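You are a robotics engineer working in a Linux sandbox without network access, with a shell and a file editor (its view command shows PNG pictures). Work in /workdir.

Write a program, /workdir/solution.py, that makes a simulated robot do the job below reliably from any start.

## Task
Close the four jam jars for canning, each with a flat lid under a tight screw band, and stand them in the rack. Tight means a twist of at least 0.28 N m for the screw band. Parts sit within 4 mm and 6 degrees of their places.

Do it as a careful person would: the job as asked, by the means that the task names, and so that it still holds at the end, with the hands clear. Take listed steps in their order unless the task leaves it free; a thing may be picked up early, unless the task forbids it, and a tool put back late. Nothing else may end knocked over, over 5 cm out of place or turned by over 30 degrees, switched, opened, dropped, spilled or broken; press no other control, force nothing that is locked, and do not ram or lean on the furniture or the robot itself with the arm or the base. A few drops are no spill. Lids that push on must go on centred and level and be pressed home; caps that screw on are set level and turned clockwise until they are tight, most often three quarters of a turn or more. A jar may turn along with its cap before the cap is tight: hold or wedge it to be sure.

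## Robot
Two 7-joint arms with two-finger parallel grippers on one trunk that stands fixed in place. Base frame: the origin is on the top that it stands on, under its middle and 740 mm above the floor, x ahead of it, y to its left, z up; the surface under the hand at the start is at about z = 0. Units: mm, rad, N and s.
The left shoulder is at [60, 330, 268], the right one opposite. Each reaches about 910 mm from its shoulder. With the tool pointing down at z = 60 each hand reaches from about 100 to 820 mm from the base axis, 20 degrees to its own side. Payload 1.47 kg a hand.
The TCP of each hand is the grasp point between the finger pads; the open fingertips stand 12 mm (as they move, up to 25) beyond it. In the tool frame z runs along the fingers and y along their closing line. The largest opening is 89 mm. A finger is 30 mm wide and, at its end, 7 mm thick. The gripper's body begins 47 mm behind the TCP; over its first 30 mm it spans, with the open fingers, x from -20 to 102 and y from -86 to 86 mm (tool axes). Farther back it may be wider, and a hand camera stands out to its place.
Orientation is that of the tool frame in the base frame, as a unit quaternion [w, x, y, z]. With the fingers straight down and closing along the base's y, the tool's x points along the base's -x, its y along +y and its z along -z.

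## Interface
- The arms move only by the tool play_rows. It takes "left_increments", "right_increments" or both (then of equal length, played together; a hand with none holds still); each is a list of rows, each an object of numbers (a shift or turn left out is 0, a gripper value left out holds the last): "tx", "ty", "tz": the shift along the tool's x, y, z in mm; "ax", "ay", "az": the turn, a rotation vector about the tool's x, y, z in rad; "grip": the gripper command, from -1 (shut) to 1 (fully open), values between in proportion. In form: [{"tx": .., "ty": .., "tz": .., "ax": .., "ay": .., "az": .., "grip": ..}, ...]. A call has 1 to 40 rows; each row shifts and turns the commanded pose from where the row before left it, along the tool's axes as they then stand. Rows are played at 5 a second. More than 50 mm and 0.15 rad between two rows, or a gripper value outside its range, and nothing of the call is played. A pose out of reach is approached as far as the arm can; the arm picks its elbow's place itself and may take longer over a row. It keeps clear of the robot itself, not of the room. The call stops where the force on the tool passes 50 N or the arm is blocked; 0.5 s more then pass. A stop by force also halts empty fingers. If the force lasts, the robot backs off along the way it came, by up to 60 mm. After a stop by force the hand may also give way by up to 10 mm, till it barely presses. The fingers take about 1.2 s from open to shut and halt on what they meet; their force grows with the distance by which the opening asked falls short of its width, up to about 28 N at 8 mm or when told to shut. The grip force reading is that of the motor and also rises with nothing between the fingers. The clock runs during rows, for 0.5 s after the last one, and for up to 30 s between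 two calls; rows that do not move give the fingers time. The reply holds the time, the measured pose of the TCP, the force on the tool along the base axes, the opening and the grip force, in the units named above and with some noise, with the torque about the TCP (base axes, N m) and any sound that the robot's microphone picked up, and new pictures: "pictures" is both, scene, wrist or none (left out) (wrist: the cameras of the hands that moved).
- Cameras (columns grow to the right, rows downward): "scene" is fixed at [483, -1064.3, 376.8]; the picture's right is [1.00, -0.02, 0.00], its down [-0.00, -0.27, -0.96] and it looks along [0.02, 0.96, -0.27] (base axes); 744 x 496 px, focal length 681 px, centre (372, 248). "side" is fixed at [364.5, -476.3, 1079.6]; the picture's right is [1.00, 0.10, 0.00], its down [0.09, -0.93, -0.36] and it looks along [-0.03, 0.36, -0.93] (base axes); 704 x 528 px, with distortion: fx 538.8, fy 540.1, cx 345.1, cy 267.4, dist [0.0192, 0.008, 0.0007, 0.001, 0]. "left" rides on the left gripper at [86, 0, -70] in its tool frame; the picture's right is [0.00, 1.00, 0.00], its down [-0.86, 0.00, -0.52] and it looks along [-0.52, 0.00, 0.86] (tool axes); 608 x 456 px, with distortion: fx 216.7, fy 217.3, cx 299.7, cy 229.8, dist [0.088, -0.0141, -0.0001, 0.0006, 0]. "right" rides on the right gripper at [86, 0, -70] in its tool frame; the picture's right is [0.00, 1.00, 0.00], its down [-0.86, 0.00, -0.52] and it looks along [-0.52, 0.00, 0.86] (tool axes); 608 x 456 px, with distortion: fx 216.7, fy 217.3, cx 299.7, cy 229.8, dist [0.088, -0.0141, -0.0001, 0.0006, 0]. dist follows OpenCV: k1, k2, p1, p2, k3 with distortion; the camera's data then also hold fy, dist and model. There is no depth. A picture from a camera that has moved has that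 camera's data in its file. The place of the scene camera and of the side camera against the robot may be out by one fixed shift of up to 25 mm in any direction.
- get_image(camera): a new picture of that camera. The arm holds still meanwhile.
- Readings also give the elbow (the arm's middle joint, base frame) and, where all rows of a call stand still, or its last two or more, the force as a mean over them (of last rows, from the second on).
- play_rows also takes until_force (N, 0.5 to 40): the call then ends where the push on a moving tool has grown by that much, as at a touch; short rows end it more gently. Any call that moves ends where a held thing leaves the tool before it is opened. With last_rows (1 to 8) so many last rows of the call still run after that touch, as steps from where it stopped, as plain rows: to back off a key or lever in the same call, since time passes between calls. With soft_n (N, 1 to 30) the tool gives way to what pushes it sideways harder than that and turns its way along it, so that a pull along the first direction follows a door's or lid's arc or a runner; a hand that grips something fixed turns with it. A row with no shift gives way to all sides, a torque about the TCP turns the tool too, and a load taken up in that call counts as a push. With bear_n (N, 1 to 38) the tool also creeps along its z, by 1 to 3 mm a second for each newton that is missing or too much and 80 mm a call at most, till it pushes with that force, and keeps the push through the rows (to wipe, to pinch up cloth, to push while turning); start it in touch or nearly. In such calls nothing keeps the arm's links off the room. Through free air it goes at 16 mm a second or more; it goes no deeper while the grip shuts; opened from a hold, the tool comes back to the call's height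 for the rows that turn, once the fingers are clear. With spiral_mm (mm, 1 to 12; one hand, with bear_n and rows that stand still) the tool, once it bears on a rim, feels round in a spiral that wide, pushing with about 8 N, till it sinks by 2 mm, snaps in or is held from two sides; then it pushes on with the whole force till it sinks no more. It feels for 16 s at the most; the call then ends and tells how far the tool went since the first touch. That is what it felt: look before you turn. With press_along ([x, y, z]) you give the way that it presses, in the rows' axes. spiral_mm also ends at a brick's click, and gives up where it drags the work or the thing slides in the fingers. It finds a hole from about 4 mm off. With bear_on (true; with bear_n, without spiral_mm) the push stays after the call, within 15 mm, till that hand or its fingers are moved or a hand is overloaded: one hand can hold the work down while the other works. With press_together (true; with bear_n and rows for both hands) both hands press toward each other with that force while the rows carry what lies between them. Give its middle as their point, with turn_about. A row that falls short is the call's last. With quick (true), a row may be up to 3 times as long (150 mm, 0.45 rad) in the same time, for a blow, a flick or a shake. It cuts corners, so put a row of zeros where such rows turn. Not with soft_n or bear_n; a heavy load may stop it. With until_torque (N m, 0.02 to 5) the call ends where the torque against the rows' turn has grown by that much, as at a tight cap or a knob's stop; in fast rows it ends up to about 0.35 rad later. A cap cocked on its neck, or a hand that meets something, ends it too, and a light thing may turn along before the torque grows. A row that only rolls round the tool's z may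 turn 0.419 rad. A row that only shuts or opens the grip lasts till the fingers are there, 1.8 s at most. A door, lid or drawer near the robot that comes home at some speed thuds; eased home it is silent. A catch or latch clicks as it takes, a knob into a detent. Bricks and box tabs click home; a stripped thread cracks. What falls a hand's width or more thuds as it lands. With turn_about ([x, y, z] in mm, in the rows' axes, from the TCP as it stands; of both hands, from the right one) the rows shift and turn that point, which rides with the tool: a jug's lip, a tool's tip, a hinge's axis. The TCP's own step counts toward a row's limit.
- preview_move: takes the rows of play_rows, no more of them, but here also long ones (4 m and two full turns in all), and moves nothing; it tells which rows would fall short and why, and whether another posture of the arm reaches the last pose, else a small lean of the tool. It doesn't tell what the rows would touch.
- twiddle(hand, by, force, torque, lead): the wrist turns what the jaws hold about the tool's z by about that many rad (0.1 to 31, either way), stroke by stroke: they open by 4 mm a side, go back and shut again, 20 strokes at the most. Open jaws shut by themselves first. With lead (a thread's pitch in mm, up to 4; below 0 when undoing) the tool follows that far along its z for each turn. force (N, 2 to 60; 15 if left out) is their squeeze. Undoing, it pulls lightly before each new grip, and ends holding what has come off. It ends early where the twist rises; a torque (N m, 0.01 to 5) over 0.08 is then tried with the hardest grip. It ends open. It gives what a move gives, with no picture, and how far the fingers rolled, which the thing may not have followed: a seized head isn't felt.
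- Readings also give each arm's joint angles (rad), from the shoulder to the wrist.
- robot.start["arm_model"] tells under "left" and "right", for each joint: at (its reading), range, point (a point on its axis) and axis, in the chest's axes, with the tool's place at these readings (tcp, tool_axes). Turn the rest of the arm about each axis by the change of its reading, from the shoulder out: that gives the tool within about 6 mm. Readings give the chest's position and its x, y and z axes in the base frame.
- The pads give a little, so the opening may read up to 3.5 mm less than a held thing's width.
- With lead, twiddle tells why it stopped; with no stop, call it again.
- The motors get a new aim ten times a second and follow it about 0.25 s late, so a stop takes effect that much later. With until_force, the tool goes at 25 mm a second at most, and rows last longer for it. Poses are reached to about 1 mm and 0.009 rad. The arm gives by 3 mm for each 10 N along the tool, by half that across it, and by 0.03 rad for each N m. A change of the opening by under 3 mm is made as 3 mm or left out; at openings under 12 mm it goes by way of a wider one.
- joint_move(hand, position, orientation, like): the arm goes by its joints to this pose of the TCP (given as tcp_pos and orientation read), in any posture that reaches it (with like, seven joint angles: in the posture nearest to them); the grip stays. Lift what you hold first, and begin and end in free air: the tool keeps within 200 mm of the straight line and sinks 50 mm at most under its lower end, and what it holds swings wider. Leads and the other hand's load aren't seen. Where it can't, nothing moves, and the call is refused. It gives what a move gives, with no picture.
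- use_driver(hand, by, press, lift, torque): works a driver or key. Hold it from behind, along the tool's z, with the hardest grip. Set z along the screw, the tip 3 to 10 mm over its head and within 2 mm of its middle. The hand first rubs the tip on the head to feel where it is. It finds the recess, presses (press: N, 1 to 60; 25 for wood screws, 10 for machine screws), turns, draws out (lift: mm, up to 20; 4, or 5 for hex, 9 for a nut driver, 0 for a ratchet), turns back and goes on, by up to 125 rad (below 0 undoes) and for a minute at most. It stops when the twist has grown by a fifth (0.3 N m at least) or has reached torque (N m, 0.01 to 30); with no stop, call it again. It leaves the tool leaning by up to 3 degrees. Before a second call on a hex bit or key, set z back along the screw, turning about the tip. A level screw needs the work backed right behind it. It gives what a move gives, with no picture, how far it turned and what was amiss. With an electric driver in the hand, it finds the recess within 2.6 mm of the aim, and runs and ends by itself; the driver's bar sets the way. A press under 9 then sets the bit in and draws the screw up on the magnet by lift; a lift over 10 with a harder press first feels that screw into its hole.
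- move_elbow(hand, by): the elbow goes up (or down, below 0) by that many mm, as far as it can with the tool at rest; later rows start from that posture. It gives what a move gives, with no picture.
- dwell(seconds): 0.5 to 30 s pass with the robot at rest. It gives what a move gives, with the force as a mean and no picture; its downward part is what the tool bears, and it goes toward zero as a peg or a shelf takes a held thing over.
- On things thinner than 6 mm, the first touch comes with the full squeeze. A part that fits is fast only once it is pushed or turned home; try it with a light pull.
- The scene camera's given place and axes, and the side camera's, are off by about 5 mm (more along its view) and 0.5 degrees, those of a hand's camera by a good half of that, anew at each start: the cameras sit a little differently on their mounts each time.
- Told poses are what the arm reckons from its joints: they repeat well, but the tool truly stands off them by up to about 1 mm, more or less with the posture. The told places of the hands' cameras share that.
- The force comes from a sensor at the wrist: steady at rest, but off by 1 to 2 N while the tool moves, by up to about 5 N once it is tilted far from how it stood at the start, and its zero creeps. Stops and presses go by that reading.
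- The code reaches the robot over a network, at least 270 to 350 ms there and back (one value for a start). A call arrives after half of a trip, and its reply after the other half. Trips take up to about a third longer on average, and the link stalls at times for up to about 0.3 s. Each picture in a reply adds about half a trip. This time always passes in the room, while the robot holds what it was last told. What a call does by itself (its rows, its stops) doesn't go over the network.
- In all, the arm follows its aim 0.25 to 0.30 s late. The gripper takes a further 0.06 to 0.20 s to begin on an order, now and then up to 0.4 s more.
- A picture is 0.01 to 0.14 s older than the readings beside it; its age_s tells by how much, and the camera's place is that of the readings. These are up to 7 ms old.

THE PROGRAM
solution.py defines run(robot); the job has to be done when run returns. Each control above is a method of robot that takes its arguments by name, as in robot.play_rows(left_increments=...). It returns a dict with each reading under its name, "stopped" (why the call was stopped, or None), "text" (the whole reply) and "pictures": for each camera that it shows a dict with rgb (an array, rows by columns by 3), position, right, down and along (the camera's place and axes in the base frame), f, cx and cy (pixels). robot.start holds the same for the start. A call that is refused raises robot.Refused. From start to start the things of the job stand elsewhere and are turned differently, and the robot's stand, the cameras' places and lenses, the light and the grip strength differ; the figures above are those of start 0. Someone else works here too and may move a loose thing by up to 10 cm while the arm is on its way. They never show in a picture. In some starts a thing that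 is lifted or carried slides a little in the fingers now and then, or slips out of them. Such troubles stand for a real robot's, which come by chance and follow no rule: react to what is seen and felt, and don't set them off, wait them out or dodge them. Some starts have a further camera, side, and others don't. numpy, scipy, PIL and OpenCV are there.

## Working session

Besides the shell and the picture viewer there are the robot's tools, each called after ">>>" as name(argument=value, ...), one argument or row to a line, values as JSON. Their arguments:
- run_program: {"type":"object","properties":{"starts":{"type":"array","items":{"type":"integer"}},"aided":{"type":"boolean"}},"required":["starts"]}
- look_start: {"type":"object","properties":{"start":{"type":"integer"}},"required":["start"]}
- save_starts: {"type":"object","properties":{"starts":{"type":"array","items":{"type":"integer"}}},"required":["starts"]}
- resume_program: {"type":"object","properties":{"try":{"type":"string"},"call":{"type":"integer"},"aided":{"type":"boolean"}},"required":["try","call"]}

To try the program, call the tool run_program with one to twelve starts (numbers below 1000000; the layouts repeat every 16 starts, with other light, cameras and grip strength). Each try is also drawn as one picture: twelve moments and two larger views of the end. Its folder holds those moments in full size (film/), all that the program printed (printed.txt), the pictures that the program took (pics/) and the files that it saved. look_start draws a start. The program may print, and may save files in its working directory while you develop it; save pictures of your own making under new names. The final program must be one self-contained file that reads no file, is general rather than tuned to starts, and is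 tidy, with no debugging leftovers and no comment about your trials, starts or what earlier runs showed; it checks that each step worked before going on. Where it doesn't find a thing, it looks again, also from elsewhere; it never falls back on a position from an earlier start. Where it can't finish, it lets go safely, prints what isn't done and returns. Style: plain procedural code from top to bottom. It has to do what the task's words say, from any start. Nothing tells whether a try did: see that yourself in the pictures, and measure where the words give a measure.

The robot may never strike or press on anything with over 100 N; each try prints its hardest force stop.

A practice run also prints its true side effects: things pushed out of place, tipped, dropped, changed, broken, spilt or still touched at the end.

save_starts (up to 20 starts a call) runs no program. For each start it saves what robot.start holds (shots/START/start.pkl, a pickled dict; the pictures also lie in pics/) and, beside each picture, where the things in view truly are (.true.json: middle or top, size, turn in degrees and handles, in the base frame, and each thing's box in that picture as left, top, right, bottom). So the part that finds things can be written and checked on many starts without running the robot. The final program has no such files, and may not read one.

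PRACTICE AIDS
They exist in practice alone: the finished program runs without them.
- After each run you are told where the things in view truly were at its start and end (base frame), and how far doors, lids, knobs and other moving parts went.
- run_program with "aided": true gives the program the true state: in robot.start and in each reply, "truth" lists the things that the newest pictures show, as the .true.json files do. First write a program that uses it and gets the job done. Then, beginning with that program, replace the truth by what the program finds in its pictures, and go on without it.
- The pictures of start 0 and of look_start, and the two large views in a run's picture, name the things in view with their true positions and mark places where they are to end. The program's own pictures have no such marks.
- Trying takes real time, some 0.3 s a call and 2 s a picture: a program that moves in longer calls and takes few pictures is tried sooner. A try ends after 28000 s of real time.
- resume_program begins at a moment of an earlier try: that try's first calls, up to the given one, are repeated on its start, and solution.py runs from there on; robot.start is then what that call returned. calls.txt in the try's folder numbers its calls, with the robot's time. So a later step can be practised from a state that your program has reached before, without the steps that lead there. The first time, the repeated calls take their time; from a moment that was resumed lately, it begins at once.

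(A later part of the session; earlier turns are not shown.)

```bash
cd /workdir; mkdir -p view; cat > tools_common.py <<'E'
import json,glob,pickle,numpy as np
def truth(s):
    T={}
    for f in glob.glob(f'/workdir/shots/{s}/pics/*.true.json'):
        for t in json.load(open(f))['things']:
            T[(t['name'],tuple(t['centre']))]=t
    return sorted(T.values(),key=lambda t:t['name'])
def start(s):
    return pickle.load(open(f'/workdir/shots/{s}/start.pkl','rb'))
E
python3 -c "
from tools_common import *
for s in range(16):
    d=start(s)
    print('==',s,d['left_tcp_pos'],d['right_tcp_pos'],d['left_orientation'],d['chest position'],d['arm_model']['left']['point'][0],list(d['pictures']), d['pictures']['scene']['position'], d['pictures']['left']['f'])
    for t in truth(s): print('   ',t['name'],t['centre'],t['size'],t['yaw'],t['foot_top_z'], [k for k in t if k not in ('name','centre','size','yaw','tilt','foot_top_z','box')])
"
```

```text
== 0 [383.8, 80.5, 305.0] [361.5, -289.5, 333.6] [0.001, 0.0, 1.0, 0.0] [0.0, 0.0, 268.0] [60.0, 330.0, 0.0] ['scene', 'right', 'left', 'side'] [  483.  -1064.3   376.8] 216.7
    canning rack [431.0, -119.0, 27.0] [230.0, 160.0, 53.0] 115.0 [0.0, 53.0] []
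    flat lid [182.0, 98.0, 22.0] [53.0, 53.0, 5.0] -45.0 [20.0, 25.0] []
    flat lid [592.0, -313.0, 22.0] [53.0, 53.0, 5.0] -45.0 [20.0, 25.0] []
    flat lid [115.0, 30.0, 22.0] [53.0, 53.0, 5.0] -45.0 [20.0, 25.0] []
    flat lid [525.0, -381.0, 22.0] [53.0, 53.0, 5.0] -45.0 [20.0, 25.0] []
    leaflet [643.0, 9.0, 133.0] [420.0, 193.0, 265.0] -48.0 [0.0, 265.0] []
    screw band [72.0, 197.0, 7.0] [61.0, 61.0, 14.0] 164.0 [0.0, 15.0] []
    screw band [815.0, -259.0, 7.0] [61.0, 61.0, 14.0] -96.0 [0.0, 15.0] []
    screw band [186.0, -224.0, 7.0] [61.0, 61.0, 14.0] -51.0 [0.0, 15.0] []
    screw band [595.0, -415.0, 7.0] [61.0, 61.0, 14.0] 139.0 [0.0, 15.0] []
    strawberry jam jar [252.0, 3.0, 38.0] [58.0, 58.0, 76.0] 153.0 [0.0, 76.0] []
    strawberry jam jar [619.0, -222.0, 38.0] [58.0, 58.0, 76.0] 120.0 [0.0, 76.0] []
    strawberry jam jar [308.0, 97.0, 38.0] [58.0, 58.0, 76.0] 130.0 [0.0, 76.0] []
    strawberry jam jar [283.0, -345.0, 38.0] [58.0, 58.0, 76.0] -98.0 [0.0, 76.0] []
== 1 [413.1, 208.2, 265.6] [393.4, -551.6, 294.1] [0.0, 0.0, 1.0, 0.0] [0.0, -0.1, 267.9] [60.0, 330.0, 0.0] ['scene', 'right', 'left', 'side'] [1397.2 -436.8  431.9] 216.7
    canning rack [398.0, 79.0, 27.0] [230.0, 160.0, 53.0] -179.0 [0.0, 53.0] []
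    flat lid [110.0, 48.0, 22.0] [53.0, 53.0, 5.0] 0.0 [20.0, 25.0] []
    flat lid [690.0, 48.0, 22.0] [53.0, 53.0, 5.0] 0.0 [20.0, 25.0] []
    flat lid [110.0, -48.0, 22.0] [53.0, 53.0, 5.0] 0.0 [20.0, 25.0] []
    flat lid [690.0, -48.0, 22.0] [53.0, 53.0, 5.0] 0.0 [20.0, 25.0] []
    leaflet [418.0, 339.0, 133.0] [420.0, 193.0, 265.0] 2.0 [0.0, 265.0] []
    screw band [-2.0, 206.0, 7.0] [61.0, 61.0, 14.0] -167.0 [0.0, 15.0] []
    screw band [839.0, 33.0, 7.0] [61.0, 61.0, 14.0] 169.0 [0.0, 15.0] []
    screw band [221.0, -19.0, 7.0] [61.0, 61.0, 14.0] 56.0 [0.0, 15.0] []
    screw band [800.0, -108.0, 7.0] [61.0, 61.0, 14.0] -1.0 [0.0, 15.0] []
    strawberry jam jar [226.0, -135.0, 38.0] [58.0, 58.0, 76.0] 156.0 [0.0, 76.0] []
    strawberry jam jar [611.0, 171.0, 38.0] [58.0, 58.0, 76.0] -77.0 [0.0, 76.0] []
    strawberry jam jar [354.0, -151.0, 38.0] [58.0, 58.0, 76.0] 11.0 [0.0, 76.0] []
    strawberry jam jar [589.0, -85.0, 38.0] [58.0, 58.0, 76.0] 78.0 [0.0, 76.0] []
== 2 [368.6, 332.1, 350.2] [462.5, 0.2, 320.8] [0.0, 0.002, 1.0, 0.0] [-0.1, -0.1, 268.0] [60.0, 330.0, 0.0] ['scene', 'right', 'left', 'side'] [ 541.6 1080.4  457.5] 216.7
    canning rack [356.0, 42.0, 27.0] [230.0, 160.0, 53.0] 131.0 [0.0, 53.0] []
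    flat lid [592.0, 313.0, 22.0] [53.0, 53.0, 5.0] -135.0 [20.0, 25.0] []
    flat lid [182.0, -98.0, 22.0] [53.0, 53.0, 5.0] -135.0 [20.0, 25.0] []
    flat lid [525.0, 381.0, 22.0] [53.0, 53.0, 5.0] -135.0 [20.0, 25.0] []
    flat lid [115.0, -30.0, 22.0] [53.0, 53.0, 5.0] -135.0 [20.0, 25.0] []
    leaflet [639.0, -46.0, 133.0] [420.0, 193.0, 265.0] -129.0 [0.0, 265.0] []
    screw band [401.0, 200.0, 7.0] [61.0, 61.0, 14.0] -58.0 [0.0, 15.0] []
    screw band [240.0, -176.0, 7.0] [61.0, 61.0, 14.0] -144.0 [0.0, 15.0] []
    screw band [627.0, 494.0, 7.0] [61.0, 61.0, 14.0] 34.0 [0.0, 15.0] []
    screw band [1.0, -213.0, 7.0] [61.0, 61.0, 14.0] -173.0 [0.0, 15.0] []
    strawberry jam jar [750.0, 346.0, 38.0] [58.0, 58.0, 76.0] -159.0 [0.0, 76.0] []
    strawberry jam jar [285.0, 284.0, 38.0] [58.0, 58.0, 76.0] 55.0 [0.0, 76.0] []
    strawberry jam jar [447.0, 329.0, 38.0] [58.0, 58.0, 76.0] 33.0 [0.0, 76.0] []
    strawberry jam jar [167.0, 222.0, 38.0] [58.0, 58.0, 76.0] -122.0 [0.0, 76.0] []
== 3 [460.1, -51.7, 247.1] [455.6, -473.9, 340.0] [0.0, 0.0, 1.0, 0.0] [-0.0, 0.0, 268.1] [60.0, 330.0, 0.0] ['scene', 'right', 'left', 'side'] [  587.2 -1509.4   454.9] 216.7
    canning rack [380.0, -202.0, 27.0] [230.0, 160.0, 53.0] 47.0 [0.0, 53.0] []
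    flat lid [182.0, 27.0, 22.0] [53.0, 53.0, 5.0] -45.0 [20.0, 25.0] []
    flat lid [592.0, -383.0, 22.0] [53.0, 53.0, 5.0] -45.0 [20.0, 25.0] []
    flat lid [115.0, -41.0, 22.0] [53.0, 53.0, 5.0] -45.0 [20.0, 25.0] []
    flat lid [525.0, -451.0, 22.0] [53.0, 53.0, 5.0] -45.0 [20.0, 25.0] []
    leaflet [524.0, 41.0, 133.0] [420.0, 193.0, 265.0] -48.0 [0.0, 265.0] []
    screw band [71.0, 176.0, 7.0] [61.0, 61.0, 14.0] -52.0 [0.0, 15.0] []
    screw band [464.0, -521.0, 7.0] [61.0, 61.0, 14.0] 45.0 [0.0, 15.0] []
    screw band [141.0, -219.0, 7.0] [61.0, 61.0, 14.0] -74.0 [0.0, 15.0] []
    screw band [613.0, -527.0, 7.0] [61.0, 61.0, 14.0] 174.0 [0.0, 15.0] []
    strawberry jam jar [217.0, 112.0, 38.0] [58.0, 58.0, 76.0] 47.0 [0.0, 76.0] []
    strawberry jam jar [301.0, -372.0, 38.0] [58.0, 58.0, 76.0] 166.0 [0.0, 76.0] []
    strawberry jam jar [-57.0, -145.0, 38.0] [58.0, 58.0, 76.0] -137.0 [0.0, 76.0] []
    strawberry jam jar [483.0, -346.0, 38.0] [58.0, 58.0, 76.0] 15.0 [0.0, 76.0] []
== 4 [434.7, 159.2, 265.7] [416.4, -263.4, 348.0] [0.0, 0.0, 1.0, 0.0] [-0.1, 0.0, 268.0] [60.0, 330.0, 0.0] ['scene', 'right', 'left', 'side'] [ 996.6 -770.3  365.2] 216.7
    canning rack [387.0, 2.0, 27.0] [230.0, 160.0, 53.0] 70.0 [0.0, 53.0] []
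    flat lid [110.0, 48.0, 22.0] [53.0, 53.0, 5.0] 0.0 [20.0, 25.0] []
    flat lid [690.0, 48.0, 22.0] [53.0, 53.0, 5.0] 0.0 [20.0, 25.0] []
    flat lid [110.0, -48.0, 22.0] [53.0, 53.0, 5.0] 0.0 [20.0, 25.0] []
    flat lid [690.0, -48.0, 22.0] [53.0, 53.0, 5.0] 0.0 [20.0, 25.0] []
    leaflet [441.0, 308.0, 133.0] [420.0, 193.0, 265.0] -13.0 [0.0, 265.0] []
    screw band [17.0, -96.0, 7.0] [61.0, 61.0, 14.0] -99.0 [0.0, 15.0] []
    screw band [763.0, 179.0, 7.0] [61.0, 61.0, 14.0] 174.0 [0.0, 15.0] []
    screw band [246.0, -204.0, 7.0] [61.0, 61.0, 14.0] 133.0 [0.0, 15.0] []
    screw band [807.0, -62.0, 7.0] [61.0, 61.0, 14.0] -2.0 [0.0, 15.0] []
    strawberry jam jar [210.0, 68.0, 38.0] [58.0, 58.0, 76.0] 113.0 [0.0, 76.0] []
    strawberry jam jar [574.0, 42.0, 38.0] [58.0, 58.0, 76.0] 17.0 [0.0, 76.0] []
    strawberry jam jar [94.0, -192.0, 38.0] [58.0, 58.0, 76.0] -96.0 [0.0, 76.0] []
    strawberry jam jar [605.0, -89.0, 38.0] [58.0, 58.0, 76.0] -88.0 [0.0, 76.0] []
== 5 [459.4, 52.0, 262.4] [379.8, -321.7, 325.0] [0.0, 0.001, 1.0, 0.0] [0.1, -0.1, 268.2] [60.0, 330.0, 0.0] ['scene', 'right', 'left', 'side'] [  745.6 -1039.    420.5] 216.7
    canning rack [298.0, -126.0, 27.0] [230.0, 160.0, 53.0] -37.0 [0.0, 53.0] []
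    flat lid [182.0, 98.0, 22.0] [53.0, 53.0, 5.0] -45.0 [20.0, 25.0] []
    flat lid [592.0, -313.0, 22.0] [53.0, 53.0, 5.0] -45.0 [20.0, 25.0] []
    flat lid [115.0, 30.0, 22.0] [53.0, 53.0, 5.0] -45.0 [20.0, 25.0] []
    flat lid [525.0, -381.0, 22.0] [53.0, 53.0, 5.0] -45.0 [20.0, 25.0] []
    leaflet [553.0, 131.0, 133.0] [420.0, 193.0, 265.0] -52.0 [0.0, 265.0] []
    screw band [360.0, 26.0, 7.0] [61.0, 61.0, 14.0] 26.0 [0.0, 15.0] []
    screw band [708.0, -342.0, 7.0] [61.0, 61.0, 14.0] 7.0 [0.0, 15.0] []
    screw band [249.0, 326.0, 7.0] [61.0, 61.0, 14.0] 135.0 [0.0, 15.0] []
    screw band [607.0, -499.0, 7.0] [61.0, 61.0, 14.0] 171.0 [0.0, 15.0] []
    strawberry jam jar [274.0, 163.0, 38.0] [58.0, 58.0, 76.0] 56.0 [0.0, 76.0] []
    strawberry jam jar [447.0, -54.0, 38.0] [58.0, 58.0, 76.0] -122.0 [0.0, 76.0] []
    strawberry jam jar [80.0, 121.0, 38.0] [58.0, 58.0, 76.0] -156.0 [0.0, 76.0] []
    strawberry jam jar [484.0, -216.0, 38.0] [58.0, 58.0, 76.0] 88.0 [0.0, 76.0] []
== 6 [416.0, 202.8, 287.8] [374.6, -114.4, 334.8] [0.0, -0.001, 1.0, -0.002] [-0.1, 0.1, 268.0] [60.0, 330.0, 0.0] ['scene', 'right', 'left', 'side'] [ 733.3 1249.4  638.8] 216.7
    canning rack [287.0, 60.0, 27.0] [230.0, 160.0, 53.0] 154.0 [0.0, 53.0] []
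    flat lid [522.0, 242.0, 22.0] [53.0, 53.0, 5.0] -135.0 [20.0, 25.0] []
    flat lid [112.0, -168.0, 22.0] [53.0, 53.0, 5.0] -135.0 [20.0, 25.0] []
    flat lid [454.0, 310.0, 22.0] [53.0, 53.0, 5.0] -135.0 [20.0, 25.0] []
    flat lid [44.0, -100.0, 22.0] [53.0, 53.0, 5.0] -135.0 [20.0, 25.0] []
    leaflet [548.0, -164.0, 133.0] [420.0, 193.0, 265.0] -137.0 [0.0, 265.0] []
    screw band [595.0, 144.0, 7.0] [61.0, 61.0, 14.0] -54.0 [0.0, 15.0] []
    screw band [236.0, -306.0, 7.0] [61.0, 61.0, 14.0] 157.0 [0.0, 15.0] []
    screw band [484.0, 407.0, 7.0] [61.0, 61.0, 14.0] 69.0 [0.0, 15.0] []
    screw band [145.0, -229.0, 7.0] [61.0, 61.0, 14.0] -4.0 [0.0, 15.0] []
    strawberry jam jar [688.0, 380.0, 38.0] [58.0, 58.0, 76.0] -164.0 [0.0, 76.0] []
    strawberry jam jar [196.0, -115.0, 38.0] [58.0, 58.0, 76.0] -2.0 [0.0, 76.0] []
    strawberry jam jar [372.0, 257.0, 38.0] [58.0, 58.0, 76.0] -102.0 [0.0, 76.0] []
    strawberry jam jar [-95.0, -195.0, 38.0] [58.0, 58.0, 76.0] -146.0 [0.0, 76.0] []
== 7 [389.8, -36.0, 325.8] [348.1, -405.4, 328.7] [0.0, 0.0, 1.0, 0.0] [0.0, 0.1, 268.0] [60.0, 330.0, 0.0] ['scene', 'right', 'left', 'side'] [  606.1 -1169.2   331.5] 216.7
    canning rack [353.0, -150.0, 27.0] [230.0, 160.0, 53.0] -34.0 [0.0, 53.0] []
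    flat lid [182.0, 27.0, 22.0] [53.0, 53.0, 5.0] -45.0 [20.0, 25.0] []
    flat lid [592.0, -383.0, 22.0] [53.0, 53.0, 5.0] -45.0 [20.0, 25.0] []
    flat lid [115.0, -41.0, 22.0] [53.0, 53.0, 5.0] -45.0 [20.0, 25.0] []
    flat lid [525.0, -451.0, 22.0] [53.0, 53.0, 5.0] -45.0 [20.0, 25.0] []
    leaflet [667.0, -54.0, 133.0] [420.0, 193.0, 265.0] -46.0 [0.0, 265.0] []
    screw band [95.0, 180.0, 7.0] [61.0, 61.0, 14.0] 36.0 [0.0, 15.0] []
    screw band [674.0, -422.0, 7.0] [61.0, 61.0, 14.0] 104.0 [0.0, 15.0] []
    screw band [147.0, -247.0, 7.0] [61.0, 61.0, 14.0] -151.0 [0.0, 15.0] []
    screw band [678.0, -562.0, 7.0] [61.0, 61.0, 14.0] -150.0 [0.0, 15.0] []
    strawberry jam jar [236.0, 136.0, 38.0] [58.0, 58.0, 76.0] 122.0 [0.0, 76.0] []
    strawberry jam jar [572.0, -272.0, 38.0] [58.0, 58.0, 76.0] -25.0 [0.0, 76.0] []
    strawberry jam jar [279.0, -339.0, 38.0] [58.0, 58.0, 76.0] 25.0 [0.0, 76.0] []
    strawberry jam jar [449.0, -362.0, 38.0] [58.0, 58.0, 76.0] 173.0 [0.0, 76.0] []
== 8 [462.8, -0.8, 304.5] [448.9, -369.1, 247.6] [0.0, 0.0, 1.0, 0.0] [-0.0, -0.0, 268.0] [60.0, 330.0, 0.0] ['scene', 'right', 'left', 'side'] [  482.2 -1048.3   451. ] 216.7
    canning rack [417.0, -111.0, 27.0] [230.0, 160.0, 53.0] -47.0 [0.0, 53.0] []
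    flat lid [182.0, 98.0, 22.0] [53.0, 53.0, 5.0] -45.0 [20.0, 25.0] []
    flat lid [592.0, -313.0, 22.0] [53.0, 53.0, 5.0] -45.0 [20.0, 25.0] []
    flat lid [115.0, 30.0, 22.0] [53.0, 53.0, 5.0] -45.0 [20.0, 25.0] []
    flat lid [525.0, -381.0, 22.0] [53.0, 53.0, 5.0] -45.0 [20.0, 25.0] []
    leaflet [635.0, -12.0, 133.0] [420.0, 193.0, 265.0] -48.0 [0.0, 265.0] []
    screw band [102.0, 183.0, 7.0] [61.0, 61.0, 14.0] 82.0 [0.0, 15.0] []
    screw band [724.0, -319.0, 7.0] [61.0, 61.0, 14.0] -175.0 [0.0, 15.0] []
    screw band [150.0, -72.0, 7.0] [61.0, 61.0, 14.0] -163.0 [0.0, 15.0] []
    screw band [596.0, -455.0, 7.0] [61.0, 61.0, 14.0] 119.0 [0.0, 15.0] []
    strawberry jam jar [285.0, 82.0, 38.0] [58.0, 58.0, 76.0] -131.0 [0.0, 76.0] []
    strawberry jam jar [433.0, -352.0, 38.0] [58.0, 58.0, 76.0] 37.0 [0.0, 76.0] []
    strawberry jam jar [186.0, -186.0, 38.0] [58.0, 58.0, 76.0] 147.0 [0.0, 76.0] []
    strawberry jam jar [284.0, -278.0, 38.0] [58.0, 58.0, 76.0] 162.0 [0.0, 76.0] []
== 9 [405.5, 350.1, 295.4] [462.8, -3.1, 305.0] [0.001, -0.001, 1.0, 0.0] [0.2, -0.1, 268.0] [60.0, 330.0, 0.0] ['scene', 'right', 'left', 'side'] [644.1 943.  523.2] 216.7
    canning rack [449.0, 193.0, 27.0] [230.0, 160.0, 53.0] 43.0 [0.0, 53.0] []
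    flat lid [628.0, 348.0, 22.0] [53.0, 53.0, 5.0] -135.0 [20.0, 25.0] []
    flat lid [218.0, -62.0, 22.0] [53.0, 53.0, 5.0] -135.0 [20.0, 25.0] []
    flat lid [560.0, 416.0, 22.0] [53.0, 53.0, 5.0] -135.0 [20.0, 25.0] []
    flat lid [150.0, 6.0, 22.0] [53.0, 53.0, 5.0] -135.0 [20.0, 25.0] []
    leaflet [646.0, -42.0, 133.0] [420.0, 193.0, 265.0] -127.0 [0.0, 265.0] []
    screw band [699.0, 299.0, 7.0] [61.0, 61.0, 14.0] -119.0 [0.0, 15.0] []
    screw band [223.0, 115.0, 7.0] [61.0, 61.0, 14.0] 164.0 [0.0, 15.0] []
    screw band [562.0, 517.0, 7.0] [61.0, 61.0, 14.0] 177.0 [0.0, 15.0] []
    screw band [82.0, -120.0, 7.0] [61.0, 61.0, 14.0] 96.0 [0.0, 15.0] []
    strawberry jam jar [325.0, 315.0, 38.0] [58.0, 58.0, 76.0] -94.0 [0.0, 76.0] []
    strawberry jam jar [376.0, -12.0, 38.0] [58.0, 58.0, 76.0] 27.0 [0.0, 76.0] []
    strawberry jam jar [413.0, 519.0, 38.0] [58.0, 58.0, 76.0] -180.0 [0.0, 76.0] []
    strawberry jam jar [266.0, 11.0, 38.0] [58.0, 58.0, 76.0] 121.0 [0.0, 76.0] []
== 10 [407.4, 416.9, 268.7] [389.3, 46.1, 349.6] [0.0, 0.0, 1.0, 0.0] [-0.0, 0.1, 268.0] [60.0, 330.0, 0.0] ['scene', 'right', 'left', 'side'] [ 498.  1422.   615.4] 216.7
    canning rack [370.0, 127.0, 27.0] [230.0, 160.0, 53.0] 134.0 [0.0, 53.0] []
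    flat lid [592.0, 383.0, 22.0] [53.0, 53.0, 5.0] -135.0 [20.0, 25.0] []
    flat lid [182.0, -27.0, 22.0] [53.0, 53.0, 5.0] -135.0 [20.0, 25.0] []
    flat lid [524.0, 451.0, 22.0] [53.0, 53.0, 5.0] -135.0 [20.0, 25.0] []
    flat lid [115.0, 41.0, 22.0] [53.0, 53.0, 5.0] -135.0 [20.0, 25.0] []
    leaflet [579.0, -16.0, 133.0] [420.0, 193.0, 265.0] -130.0 [0.0, 265.0] []
    screw band [439.0, 514.0, 7.0] [61.0, 61.0, 14.0] 146.0 [0.0, 15.0] []
    screw band [215.0, -250.0, 7.0] [61.0, 61.0, 14.0] -156.0 [0.0, 15.0] []
    screw band [632.0, 482.0, 7.0] [61.0, 61.0, 14.0] 17.0 [0.0, 15.0] []
    screw band [23.0, -165.0, 7.0] [61.0, 61.0, 14.0] -15.0 [0.0, 15.0] []
    strawberry jam jar [434.0, 284.0, 38.0] [58.0, 58.0, 76.0] 117.0 [0.0, 76.0] []
    strawberry jam jar [310.0, -41.0, 38.0] [58.0, 58.0, 76.0] -24.0 [0.0, 76.0] []
    strawberry jam jar [511.0, 224.0, 38.0] [58.0, 58.0, 76.0] -126.0 [0.0, 76.0] []
    strawberry jam jar [308.0, 307.0, 38.0] [58.0, 58.0, 76.0] -69.0 [0.0, 76.0] []
== 11 [463.0, 1.7, 244.8] [474.0, -425.9, 306.7] [0.0, 0.0, 1.0, 0.0] [0.0, -0.2, 267.9] [60.0, 330.0, 0.0] ['scene', 'right', 'left', 'side'] [-560.1   91.6  376.6] 216.7
    canning rack [392.0, -122.0, 27.0] [230.0, 160.0, 53.0] 129.0 [0.0, 53.0] []
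    flat lid [182.0, 98.0, 22.0] [53.0, 53.0, 5.0] -45.0 [20.0, 25.0] []
    flat lid [592.0, -313.0, 22.0] [53.0, 53.0, 5.0] -45.0 [20.0, 25.0] []
    flat lid [115.0, 30.0, 22.0] [53.0, 53.0, 5.0] -45.0 [20.0, 25.0] []
    flat lid [525.0, -381.0, 22.0] [53.0, 53.0, 5.0] -45.0 [20.0, 25.0] []
    leaflet [540.0, 144.0, 133.0] [420.0, 193.0, 265.0] -40.0 [0.0, 265.0] []
    screw band [4.0, 154.0, 7.0] [61.0, 61.0, 14.0] -49.0 [0.0, 15.0] []
    screw band [709.0, -399.0, 7.0] [61.0, 61.0, 14.0] 14.0 [0.0, 15.0] []
    screw band [143.0, -175.0, 7.0] [61.0, 61.0, 14.0] -56.0 [0.0, 15.0] []
    screw band [601.0, -528.0, 7.0] [61.0, 61.0, 14.0] -58.0 [0.0, 15.0] []
    strawberry jam jar [261.0, -253.0, 38.0] [58.0, 58.0, 76.0] -137.0 [0.0, 76.0] []
    strawberry jam jar [607.0, -175.0, 38.0] [58.0, 58.0, 76.0] 47.0 [0.0, 76.0] []
    strawberry jam jar [59.0, 86.0, 38.0] [58.0, 58.0, 76.0] -137.0 [0.0, 76.0] []
    strawberry jam jar [712.0, -250.0, 38.0] [58.0, 58.0, 76.0] -60.0 [0.0, 76.0] []
== 12 [358.6, 508.4, 320.0] [386.5, 63.8, 298.3] [0.0, 0.0, 1.0, 0.0] [-0.1, -0.1, 267.9] [60.0, 330.0, 0.0] ['scene', 'right', 'left', 'side'] [914.3 891.4 522.9] 216.7
    canning rack [295.0, 284.0, 27.0] [230.0, 160.0, 53.0] -154.0 [0.0, 53.0] []
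    flat lid [592.0, 313.0, 22.0] [53.0, 53.0, 5.0] -135.0 [20.0, 25.0] []
    flat lid [182.0, -98.0, 22.0] [53.0, 53.0, 5.0] -135.0 [20.0, 25.0] []
    flat lid [525.0, 381.0, 22.0] [53.0, 53.0, 5.0] -135.0 [20.0, 25.0] []
    flat lid [115.0, -30.0, 22.0] [53.0, 53.0, 5.0] -135.0 [20.0, 25.0] []
    leaflet [569.0, -34.0, 133.0] [420.0, 193.0, 265.0] -144.0 [0.0, 265.0] []
    screw band [436.0, 438.0, 7.0] [61.0, 61.0, 14.0] -117.0 [0.0, 15.0] []
    screw band [292.0, -180.0, 7.0] [61.0, 61.0, 14.0] 90.0 [0.0, 15.0] []
    screw band [726.0, 394.0, 7.0] [61.0, 61.0, 14.0] 79.0 [0.0, 15.0] []
    screw band [110.0, 199.0, 7.0] [61.0, 61.0, 14.0] 141.0 [0.0, 15.0] []
    strawberry jam jar [506.0, 247.0, 38.0] [58.0, 58.0, 76.0] 57.0 [0.0, 76.0] []
    strawberry jam jar [393.0, 115.0, 38.0] [58.0, 58.0, 76.0] -60.0 [0.0, 76.0] []
    strawberry jam jar [608.0, 490.0, 38.0] [58.0, 58.0, 76.0] 60.0 [0.0, 76.0] []
    strawberry jam jar [236.0, 64.0, 38.0] [58.0, 58.0, 76.0] -34.0 [0.0, 76.0] []
== 13 [467.7, 412.4, 284.3] [459.7, -53.7, 268.8] [0.0, -0.001, 1.0, 0.0] [-0.1, -0.0, 267.8] [60.0, 330.0, 0.0] ['scene', 'right', 'left', 'side'] [ 898.  1250.6  578.9] 216.7
    canning rack [392.0, 66.0, 27.0] [230.0, 160.0, 53.0] 51.0 [0.0, 53.0] []
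    flat lid [592.0, 313.0, 22.0] [53.0, 53.0, 5.0] -135.0 [20.0, 25.0] []
    flat lid [182.0, -98.0, 22.0] [53.0, 53.0, 5.0] -135.0 [20.0, 25.0] []
    flat lid [525.0, 381.0, 22.0] [53.0, 53.0, 5.0] -135.0 [20.0, 25.0] []
    flat lid [115.0, -30.0, 22.0] [53.0, 53.0, 5.0] -135.0 [20.0, 25.0] []
    leaflet [582.0, -73.0, 133.0] [420.0, 193.0, 265.0] -143.0 [0.0, 265.0] []
    screw band [682.0, 256.0, 7.0] [61.0, 61.0, 14.0] 173.0 [0.0, 15.0] []
    screw band [211.0, -237.0, 7.0] [61.0, 61.0, 14.0] 87.0 [0.0, 15.0] []
    screw band [582.0, 550.0, 7.0] [61.0, 61.0, 14.0] 126.0 [0.0, 15.0] []
    screw band [21.0, -124.0, 7.0] [61.0, 61.0, 14.0] -134.0 [0.0, 15.0] []
    strawberry jam jar [500.0, 211.0, 38.0] [58.0, 58.0, 76.0] -63.0 [0.0, 76.0] []
    strawberry jam jar [235.0, -36.0, 38.0] [58.0, 58.0, 76.0] -55.0 [0.0, 76.0] []
    strawberry jam jar [399.0, 324.0, 38.0] [58.0, 58.0, 76.0] -69.0 [0.0, 76.0] []
    strawberry jam jar [141.0, 212.0, 38.0] [58.0, 58.0, 76.0] 177.0 [0.0, 76.0] []
== 14 [462.0, 444.2, 246.4] [462.3, 8.5, 284.3] [0.0, 0.0, 1.0, 0.0] [-0.2, -0.1, 267.9] [60.0, 330.0, 0.0] ['scene', 'right', 'left', 'side'] [ 522.1 1134.1  486.5] 216.7
    canning rack [388.0, 76.0, 27.0] [230.0, 160.0, 53.0] -135.0 [0.0, 53.0] []
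    flat lid [593.0, 313.0, 22.0] [53.0, 53.0, 5.0] -135.0 [20.0, 25.0] []
    flat lid [182.0, -98.0, 22.0] [53.0, 53.0, 5.0] -135.0 [20.0, 25.0] []
    flat lid [525.0, 380.0, 22.0] [53.0, 53.0, 5.0] -135.0 [20.0, 25.0] []
    flat lid [115.0, -30.0, 22.0] [53.0, 53.0, 5.0] -135.0 [20.0, 25.0] []
    leaflet [646.0, 18.0, 133.0] [420.0, 193.0, 265.0] -130.0 [0.0, 265.0] []
    screw band [795.0, 344.0, 7.0] [61.0, 61.0, 14.0] 95.0 [0.0, 15.0] []
    screw band [285.0, -82.0, 7.0] [61.0, 61.0, 14.0] 142.0 [0.0, 15.0] []
    screw band [316.0, 319.0, 7.0] [61.0, 61.0, 14.0] -51.0 [0.0, 15.0] []
    screw band [-4.0, -199.0, 7.0] [61.0, 61.0, 14.0] -134.0 [0.0, 15.0] []
    strawberry jam jar [527.0, 231.0, 38.0] [58.0, 58.0, 76.0] 78.0 [0.0, 76.0] []
    strawberry jam jar [146.0, 66.0, 38.0] [58.0, 58.0, 76.0] -155.0 [0.0, 76.0] []
    strawberry jam jar [575.0, 465.0, 38.0] [58.0, 58.0, 76.0] -91.0 [0.0, 76.0] []
    strawberry jam jar [254.0, 218.0, 38.0] [58.0, 58.0, 76.0] -118.0 [0.0, 76.0] []
== 15 [419.2, 196.0, 243.6] [430.9, -169.4, 296.3] [0.0, 0.0, 1.0, 0.0] [-0.1, -0.1, 268.0] [60.0, 330.0, 0.0] ['scene', 'right', 'left', 'side'] [1044.7  676.7  320.1] 216.7
    canning rack [378.0, 71.0, 27.0] [230.0, 160.0, 53.0] -77.0 [0.0, 53.0] []
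    flat lid [690.0, -48.0, 22.0] [53.0, 53.0, 5.0] 180.0 [20.0, 25.0] []
    flat lid [110.0, -48.0, 22.0] [53.0, 53.0, 5.0] 180.0 [20.0, 25.0] []
    flat lid [690.0, 48.0, 22.0] [53.0, 53.0, 5.0] 180.0 [20.0, 25.0] []
    flat lid [110.0, 48.0, 22.0] [53.0, 53.0, 5.0] 180.0 [20.0, 25.0] []
    leaflet [396.0, -326.0, 133.0] [420.0, 193.0, 265.0] 179.0 [0.0, 265.0] []
    screw band [804.0, -53.0, 7.0] [61.0, 61.0, 14.0] 9.0 [0.0, 15.0] []
    screw band [-11.0, -119.0, 7.0] [61.0, 61.0, 14.0] -21.0 [0.0, 15.0] []
    screw band [772.0, 152.0, 7.0] [61.0, 61.0, 14.0] -146.0 [0.0, 15.0] []
    screw band [59.0, 148.0, 7.0] [61.0, 61.0, 14.0] -162.0 [0.0, 15.0] []
    strawberry jam jar [544.0, -77.0, 38.0] [58.0, 58.0, 76.0] 126.0 [0.0, 76.0] []
    strawberry jam jar [179.0, -133.0, 38.0] [58.0, 58.0, 76.0] -169.0 [0.0, 76.0] []
    strawberry jam jar [568.0, 141.0, 38.0] [58.0, 58.0, 76.0] -157.0 [0.0, 76.0] []
    strawberry jam jar [356.0, -159.0, 38.0] [58.0, 58.0, 76.0] 102.0 [0.0, 76.0] []
```

```bash
cd /workdir; python3 -c "
from PIL import Image
im=Image.open('shots/0/pics/000_scene.png'); im.crop((230,100,630,360)).resize((1600,1040),Image.LANCZOS).save('view/a.png')
for k in range(2):
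  W=Image.new('RGB',(744*2,496*4))
  for i in range(8):
    W.paste(Image.open(f'shots/{k*8+i}/pics/000_scene.png').resize((744,496)),((i%2)*744,(i//2)*496))
  W.save(f'view/scenes{k}.png')
"
```

```text
(no output)
```

View /workdir/view/a.png

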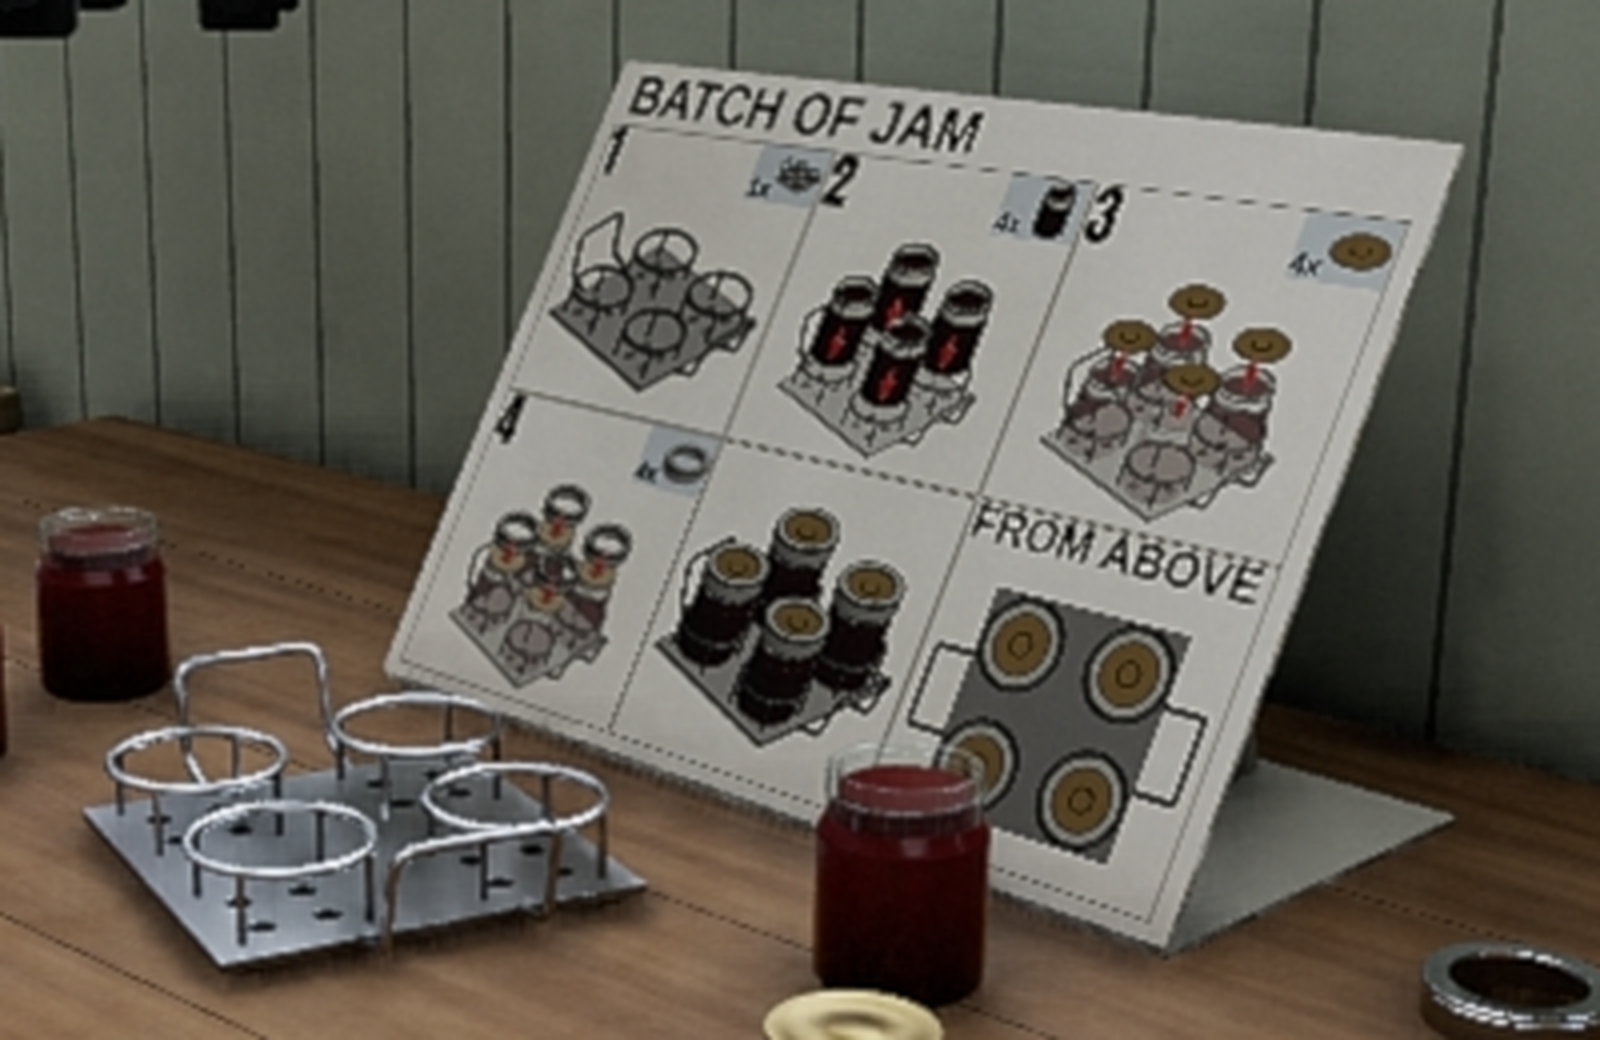

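View /workdir/view/scenes0.png

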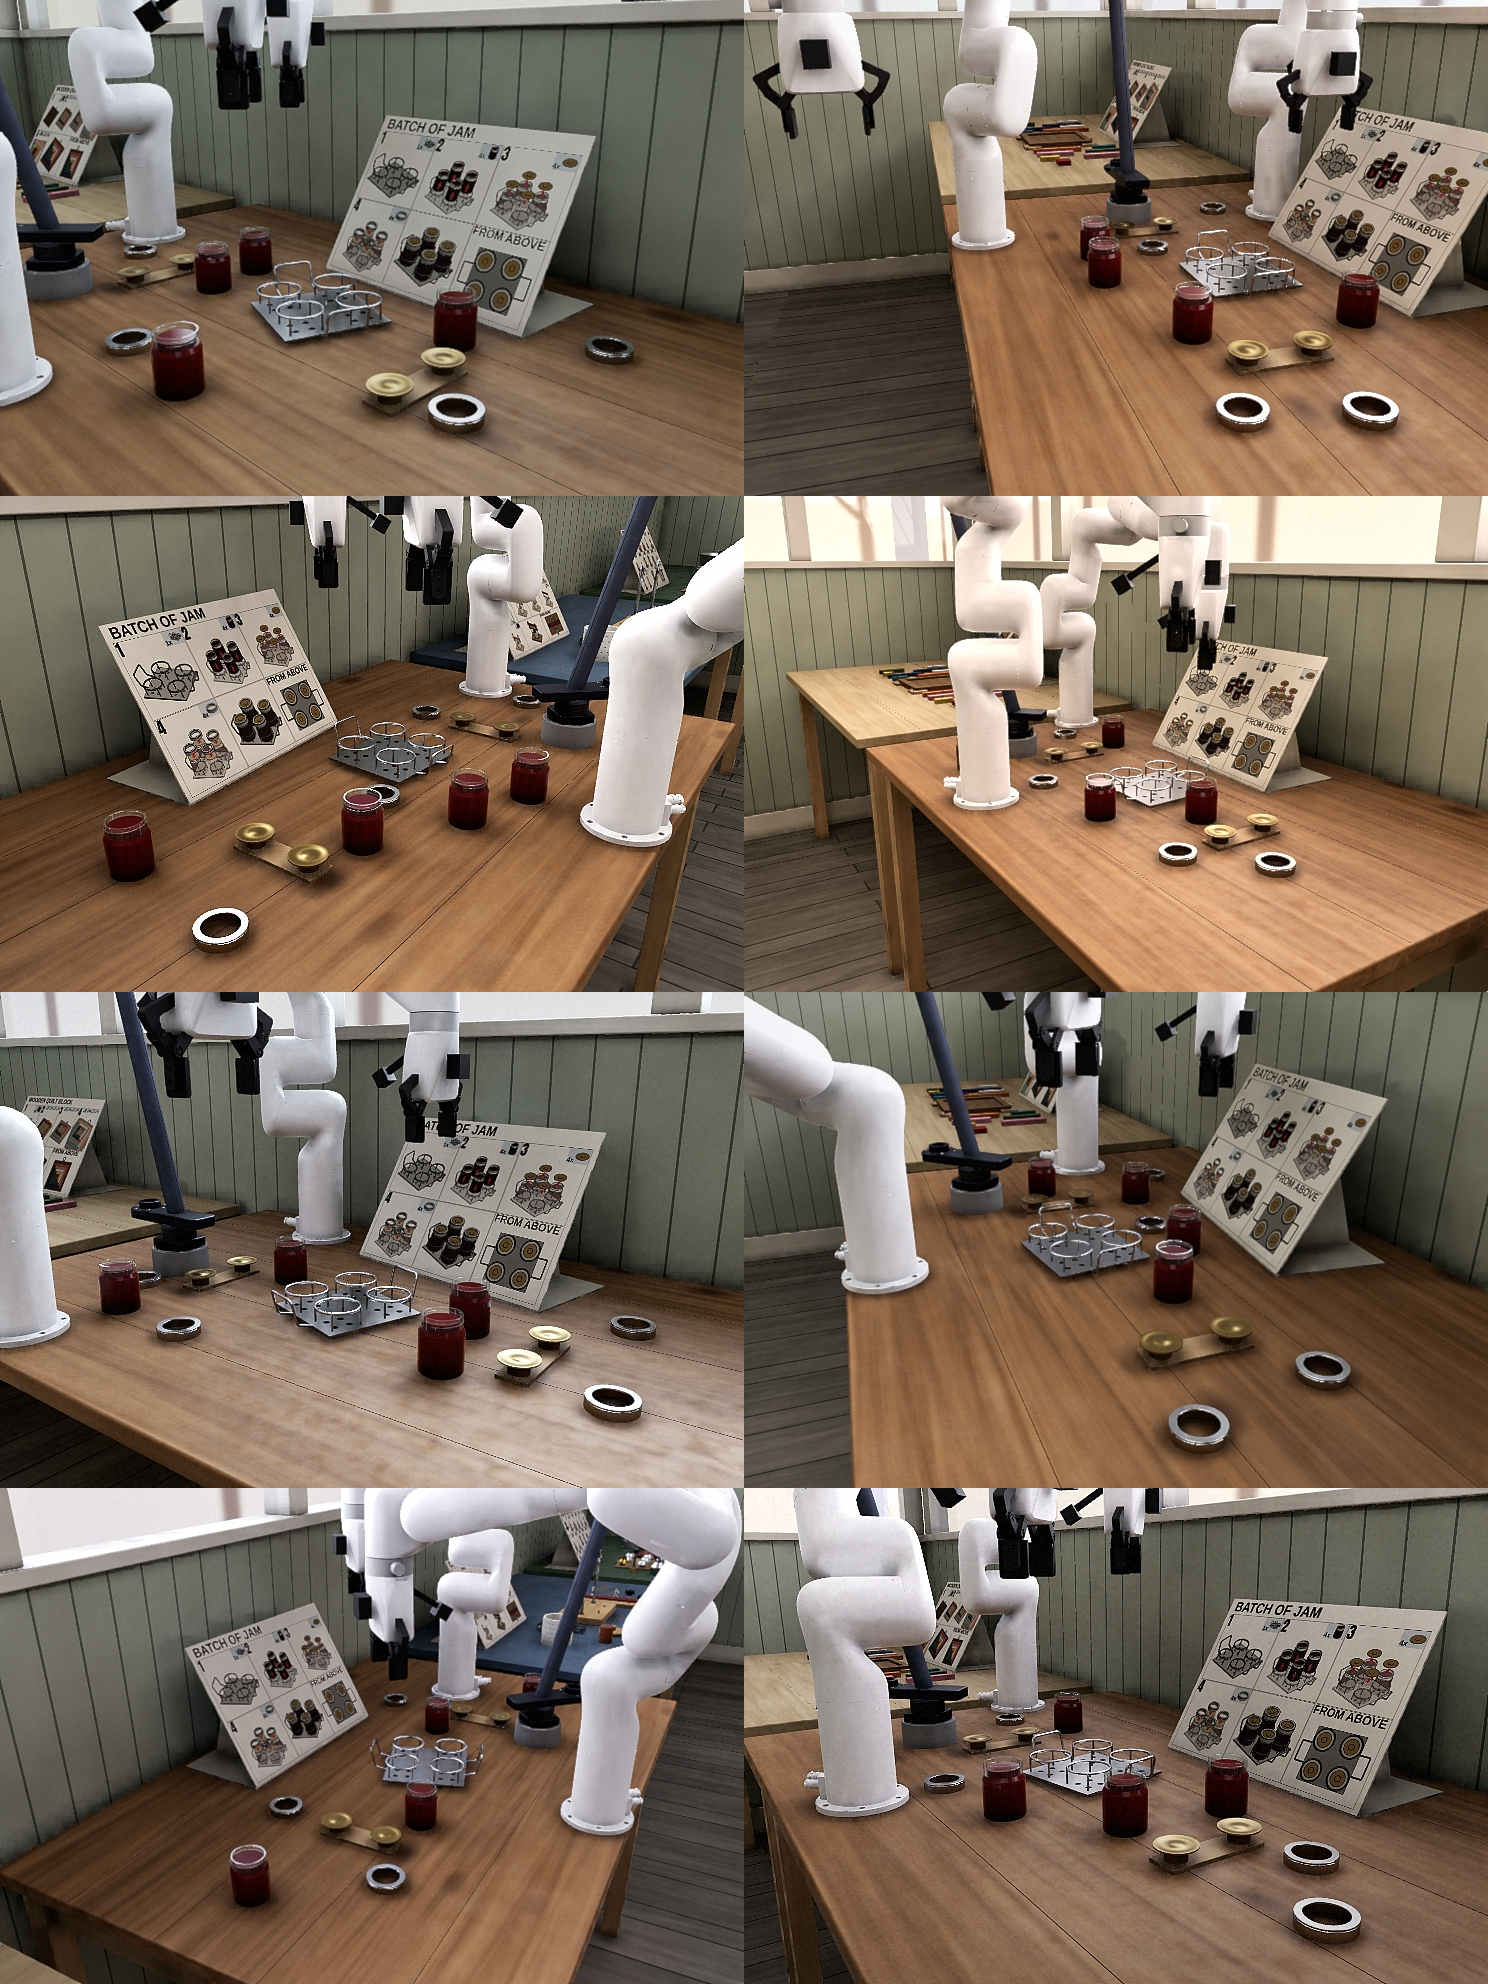

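```bash
cd /workdir; python3 -c "
from PIL import Image
from tools_common import *
W=Image.new('RGB',(500*4,375*4))
for i in range(16):
    W.paste(Image.open(f'shots/{i}/pics/000_side.png').resize((500,375),Image.LANCZOS),((i%4)*500,(i//4)*375))
    p=start(i)['pictures']
    print(i,p['side']['position'],p['side']['along'],p['side']['f'],p['scene']['f'],p['left']['cx'],p['left']['dist'],p['left']['rgb'].shape)
W.save(f'view/sides.png')
Image.open('view/scenes1.png').resize((1116,1488),Image.LANCZOS).save('view/scenes1.png')
"
```

```text
0 [ 364.5 -476.3 1079.6] [-0.0345  0.3557 -0.934 ] 538.8 681.4 299.7 [ 0.088  -0.0141 -0.0001  0.0006  0.    ] (456, 608, 3)
1 [ 727.  -270.1 1179.7] [-0.2893  0.253  -0.9232] 513.9 681.4 299.7 [ 0.088  -0.0141 -0.0001  0.0006  0.    ] (456, 608, 3)
2 [  45.3  448.7 1468.8] [ 0.196  -0.2259 -0.9542] 708.2 640.6 299.7 [ 0.088  -0.0141 -0.0001  0.0006  0.    ] (456, 608, 3)
3 [ 196.   -77.8 1133.5] [ 0.0294 -0.0869 -0.9958] 472.8 681.4 299.7 [ 0.088  -0.0141 -0.0001  0.0006  0.    ] (456, 608, 3)
4 [ 338.2 -228.  1118.5] [ 0.0362  0.2061 -0.9779] 679.4 681.4 299.7 [ 0.088  -0.0141 -0.0001  0.0006  0.    ] (456, 608, 3)
5 [ 382.2 -379.1 1146.7] [-0.0926  0.1624 -0.9824] 469.1 658.4 299.7 [ 0.088  -0.0141 -0.0001  0.0006  0.    ] (456, 608, 3)
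6 [ 263.1  541.9 1419.2] [ 0.0379 -0.287  -0.9572] 708.2 681.4 299.7 [ 0.088  -0.0141 -0.0001  0.0006  0.    ] (456, 608, 3)
7 [ 379.3 -586.7 1097. ] [ 0.0215  0.3648 -0.9308] 515.8 681.4 299.7 [ 0.088  -0.0141 -0.0001  0.0006  0.    ] (456, 608, 3)
8 [ 120.8  138.6 1028.5] [ 0.1162 -0.2542 -0.9601] 519.7 681.4 299.7 [ 0.088  -0.0141 -0.0001  0.0006  0.    ] (456, 608, 3)
9 [ 112.2  511.8 1355.5] [ 0.1696 -0.2405 -0.9557] 708.2 573.1 299.7 [ 0.088  -0.0141 -0.0001  0.0006  0.    ] (456, 608, 3)
10 [ 328.2  364.3 1472.4] [ 0.0013 -0.0741 -0.9973] 623.6 681.4 299.7 [ 0.088  -0.0141 -0.0001  0.0006  0.    ] (456, 608, 3)
11 [  56.6 -182.7 1090.2] [ 0.19    0.0606 -0.9799] 504.2 669.6 299.7 [ 0.088  -0.0141 -0.0001  0.0006  0.    ] (456, 608, 3)
12 [ 200.8  356.6 1075.8] [ 0.141 -0.109 -0.984] 613.2 596.2 299.7 [ 0.088  -0.0141 -0.0001  0.0006  0.    ] (456, 608, 3)
13 [ 299.3  379.3 1083.7] [ 0.0702 -0.1337 -0.9885] 603.1 681.4 299.7 [ 0.088  -0.0141 -0.0001  0.0006  0.    ] (456, 608, 3)
14 [ 618.2  324.3 1148.3] [-0.221  -0.0345 -0.9747] 455.4 681.4 299.7 [ 0.088  -0.0141 -0.0001  0.0006  0.    ] (456, 608, 3)
15 [ 125.1  472.4 1345.2] [ 0.2215 -0.3204 -0.921 ] 708.2 681.4 299.7 [ 0.088  -0.0141 -0.0001  0.0006  0.    ] (456, 608, 3)
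```

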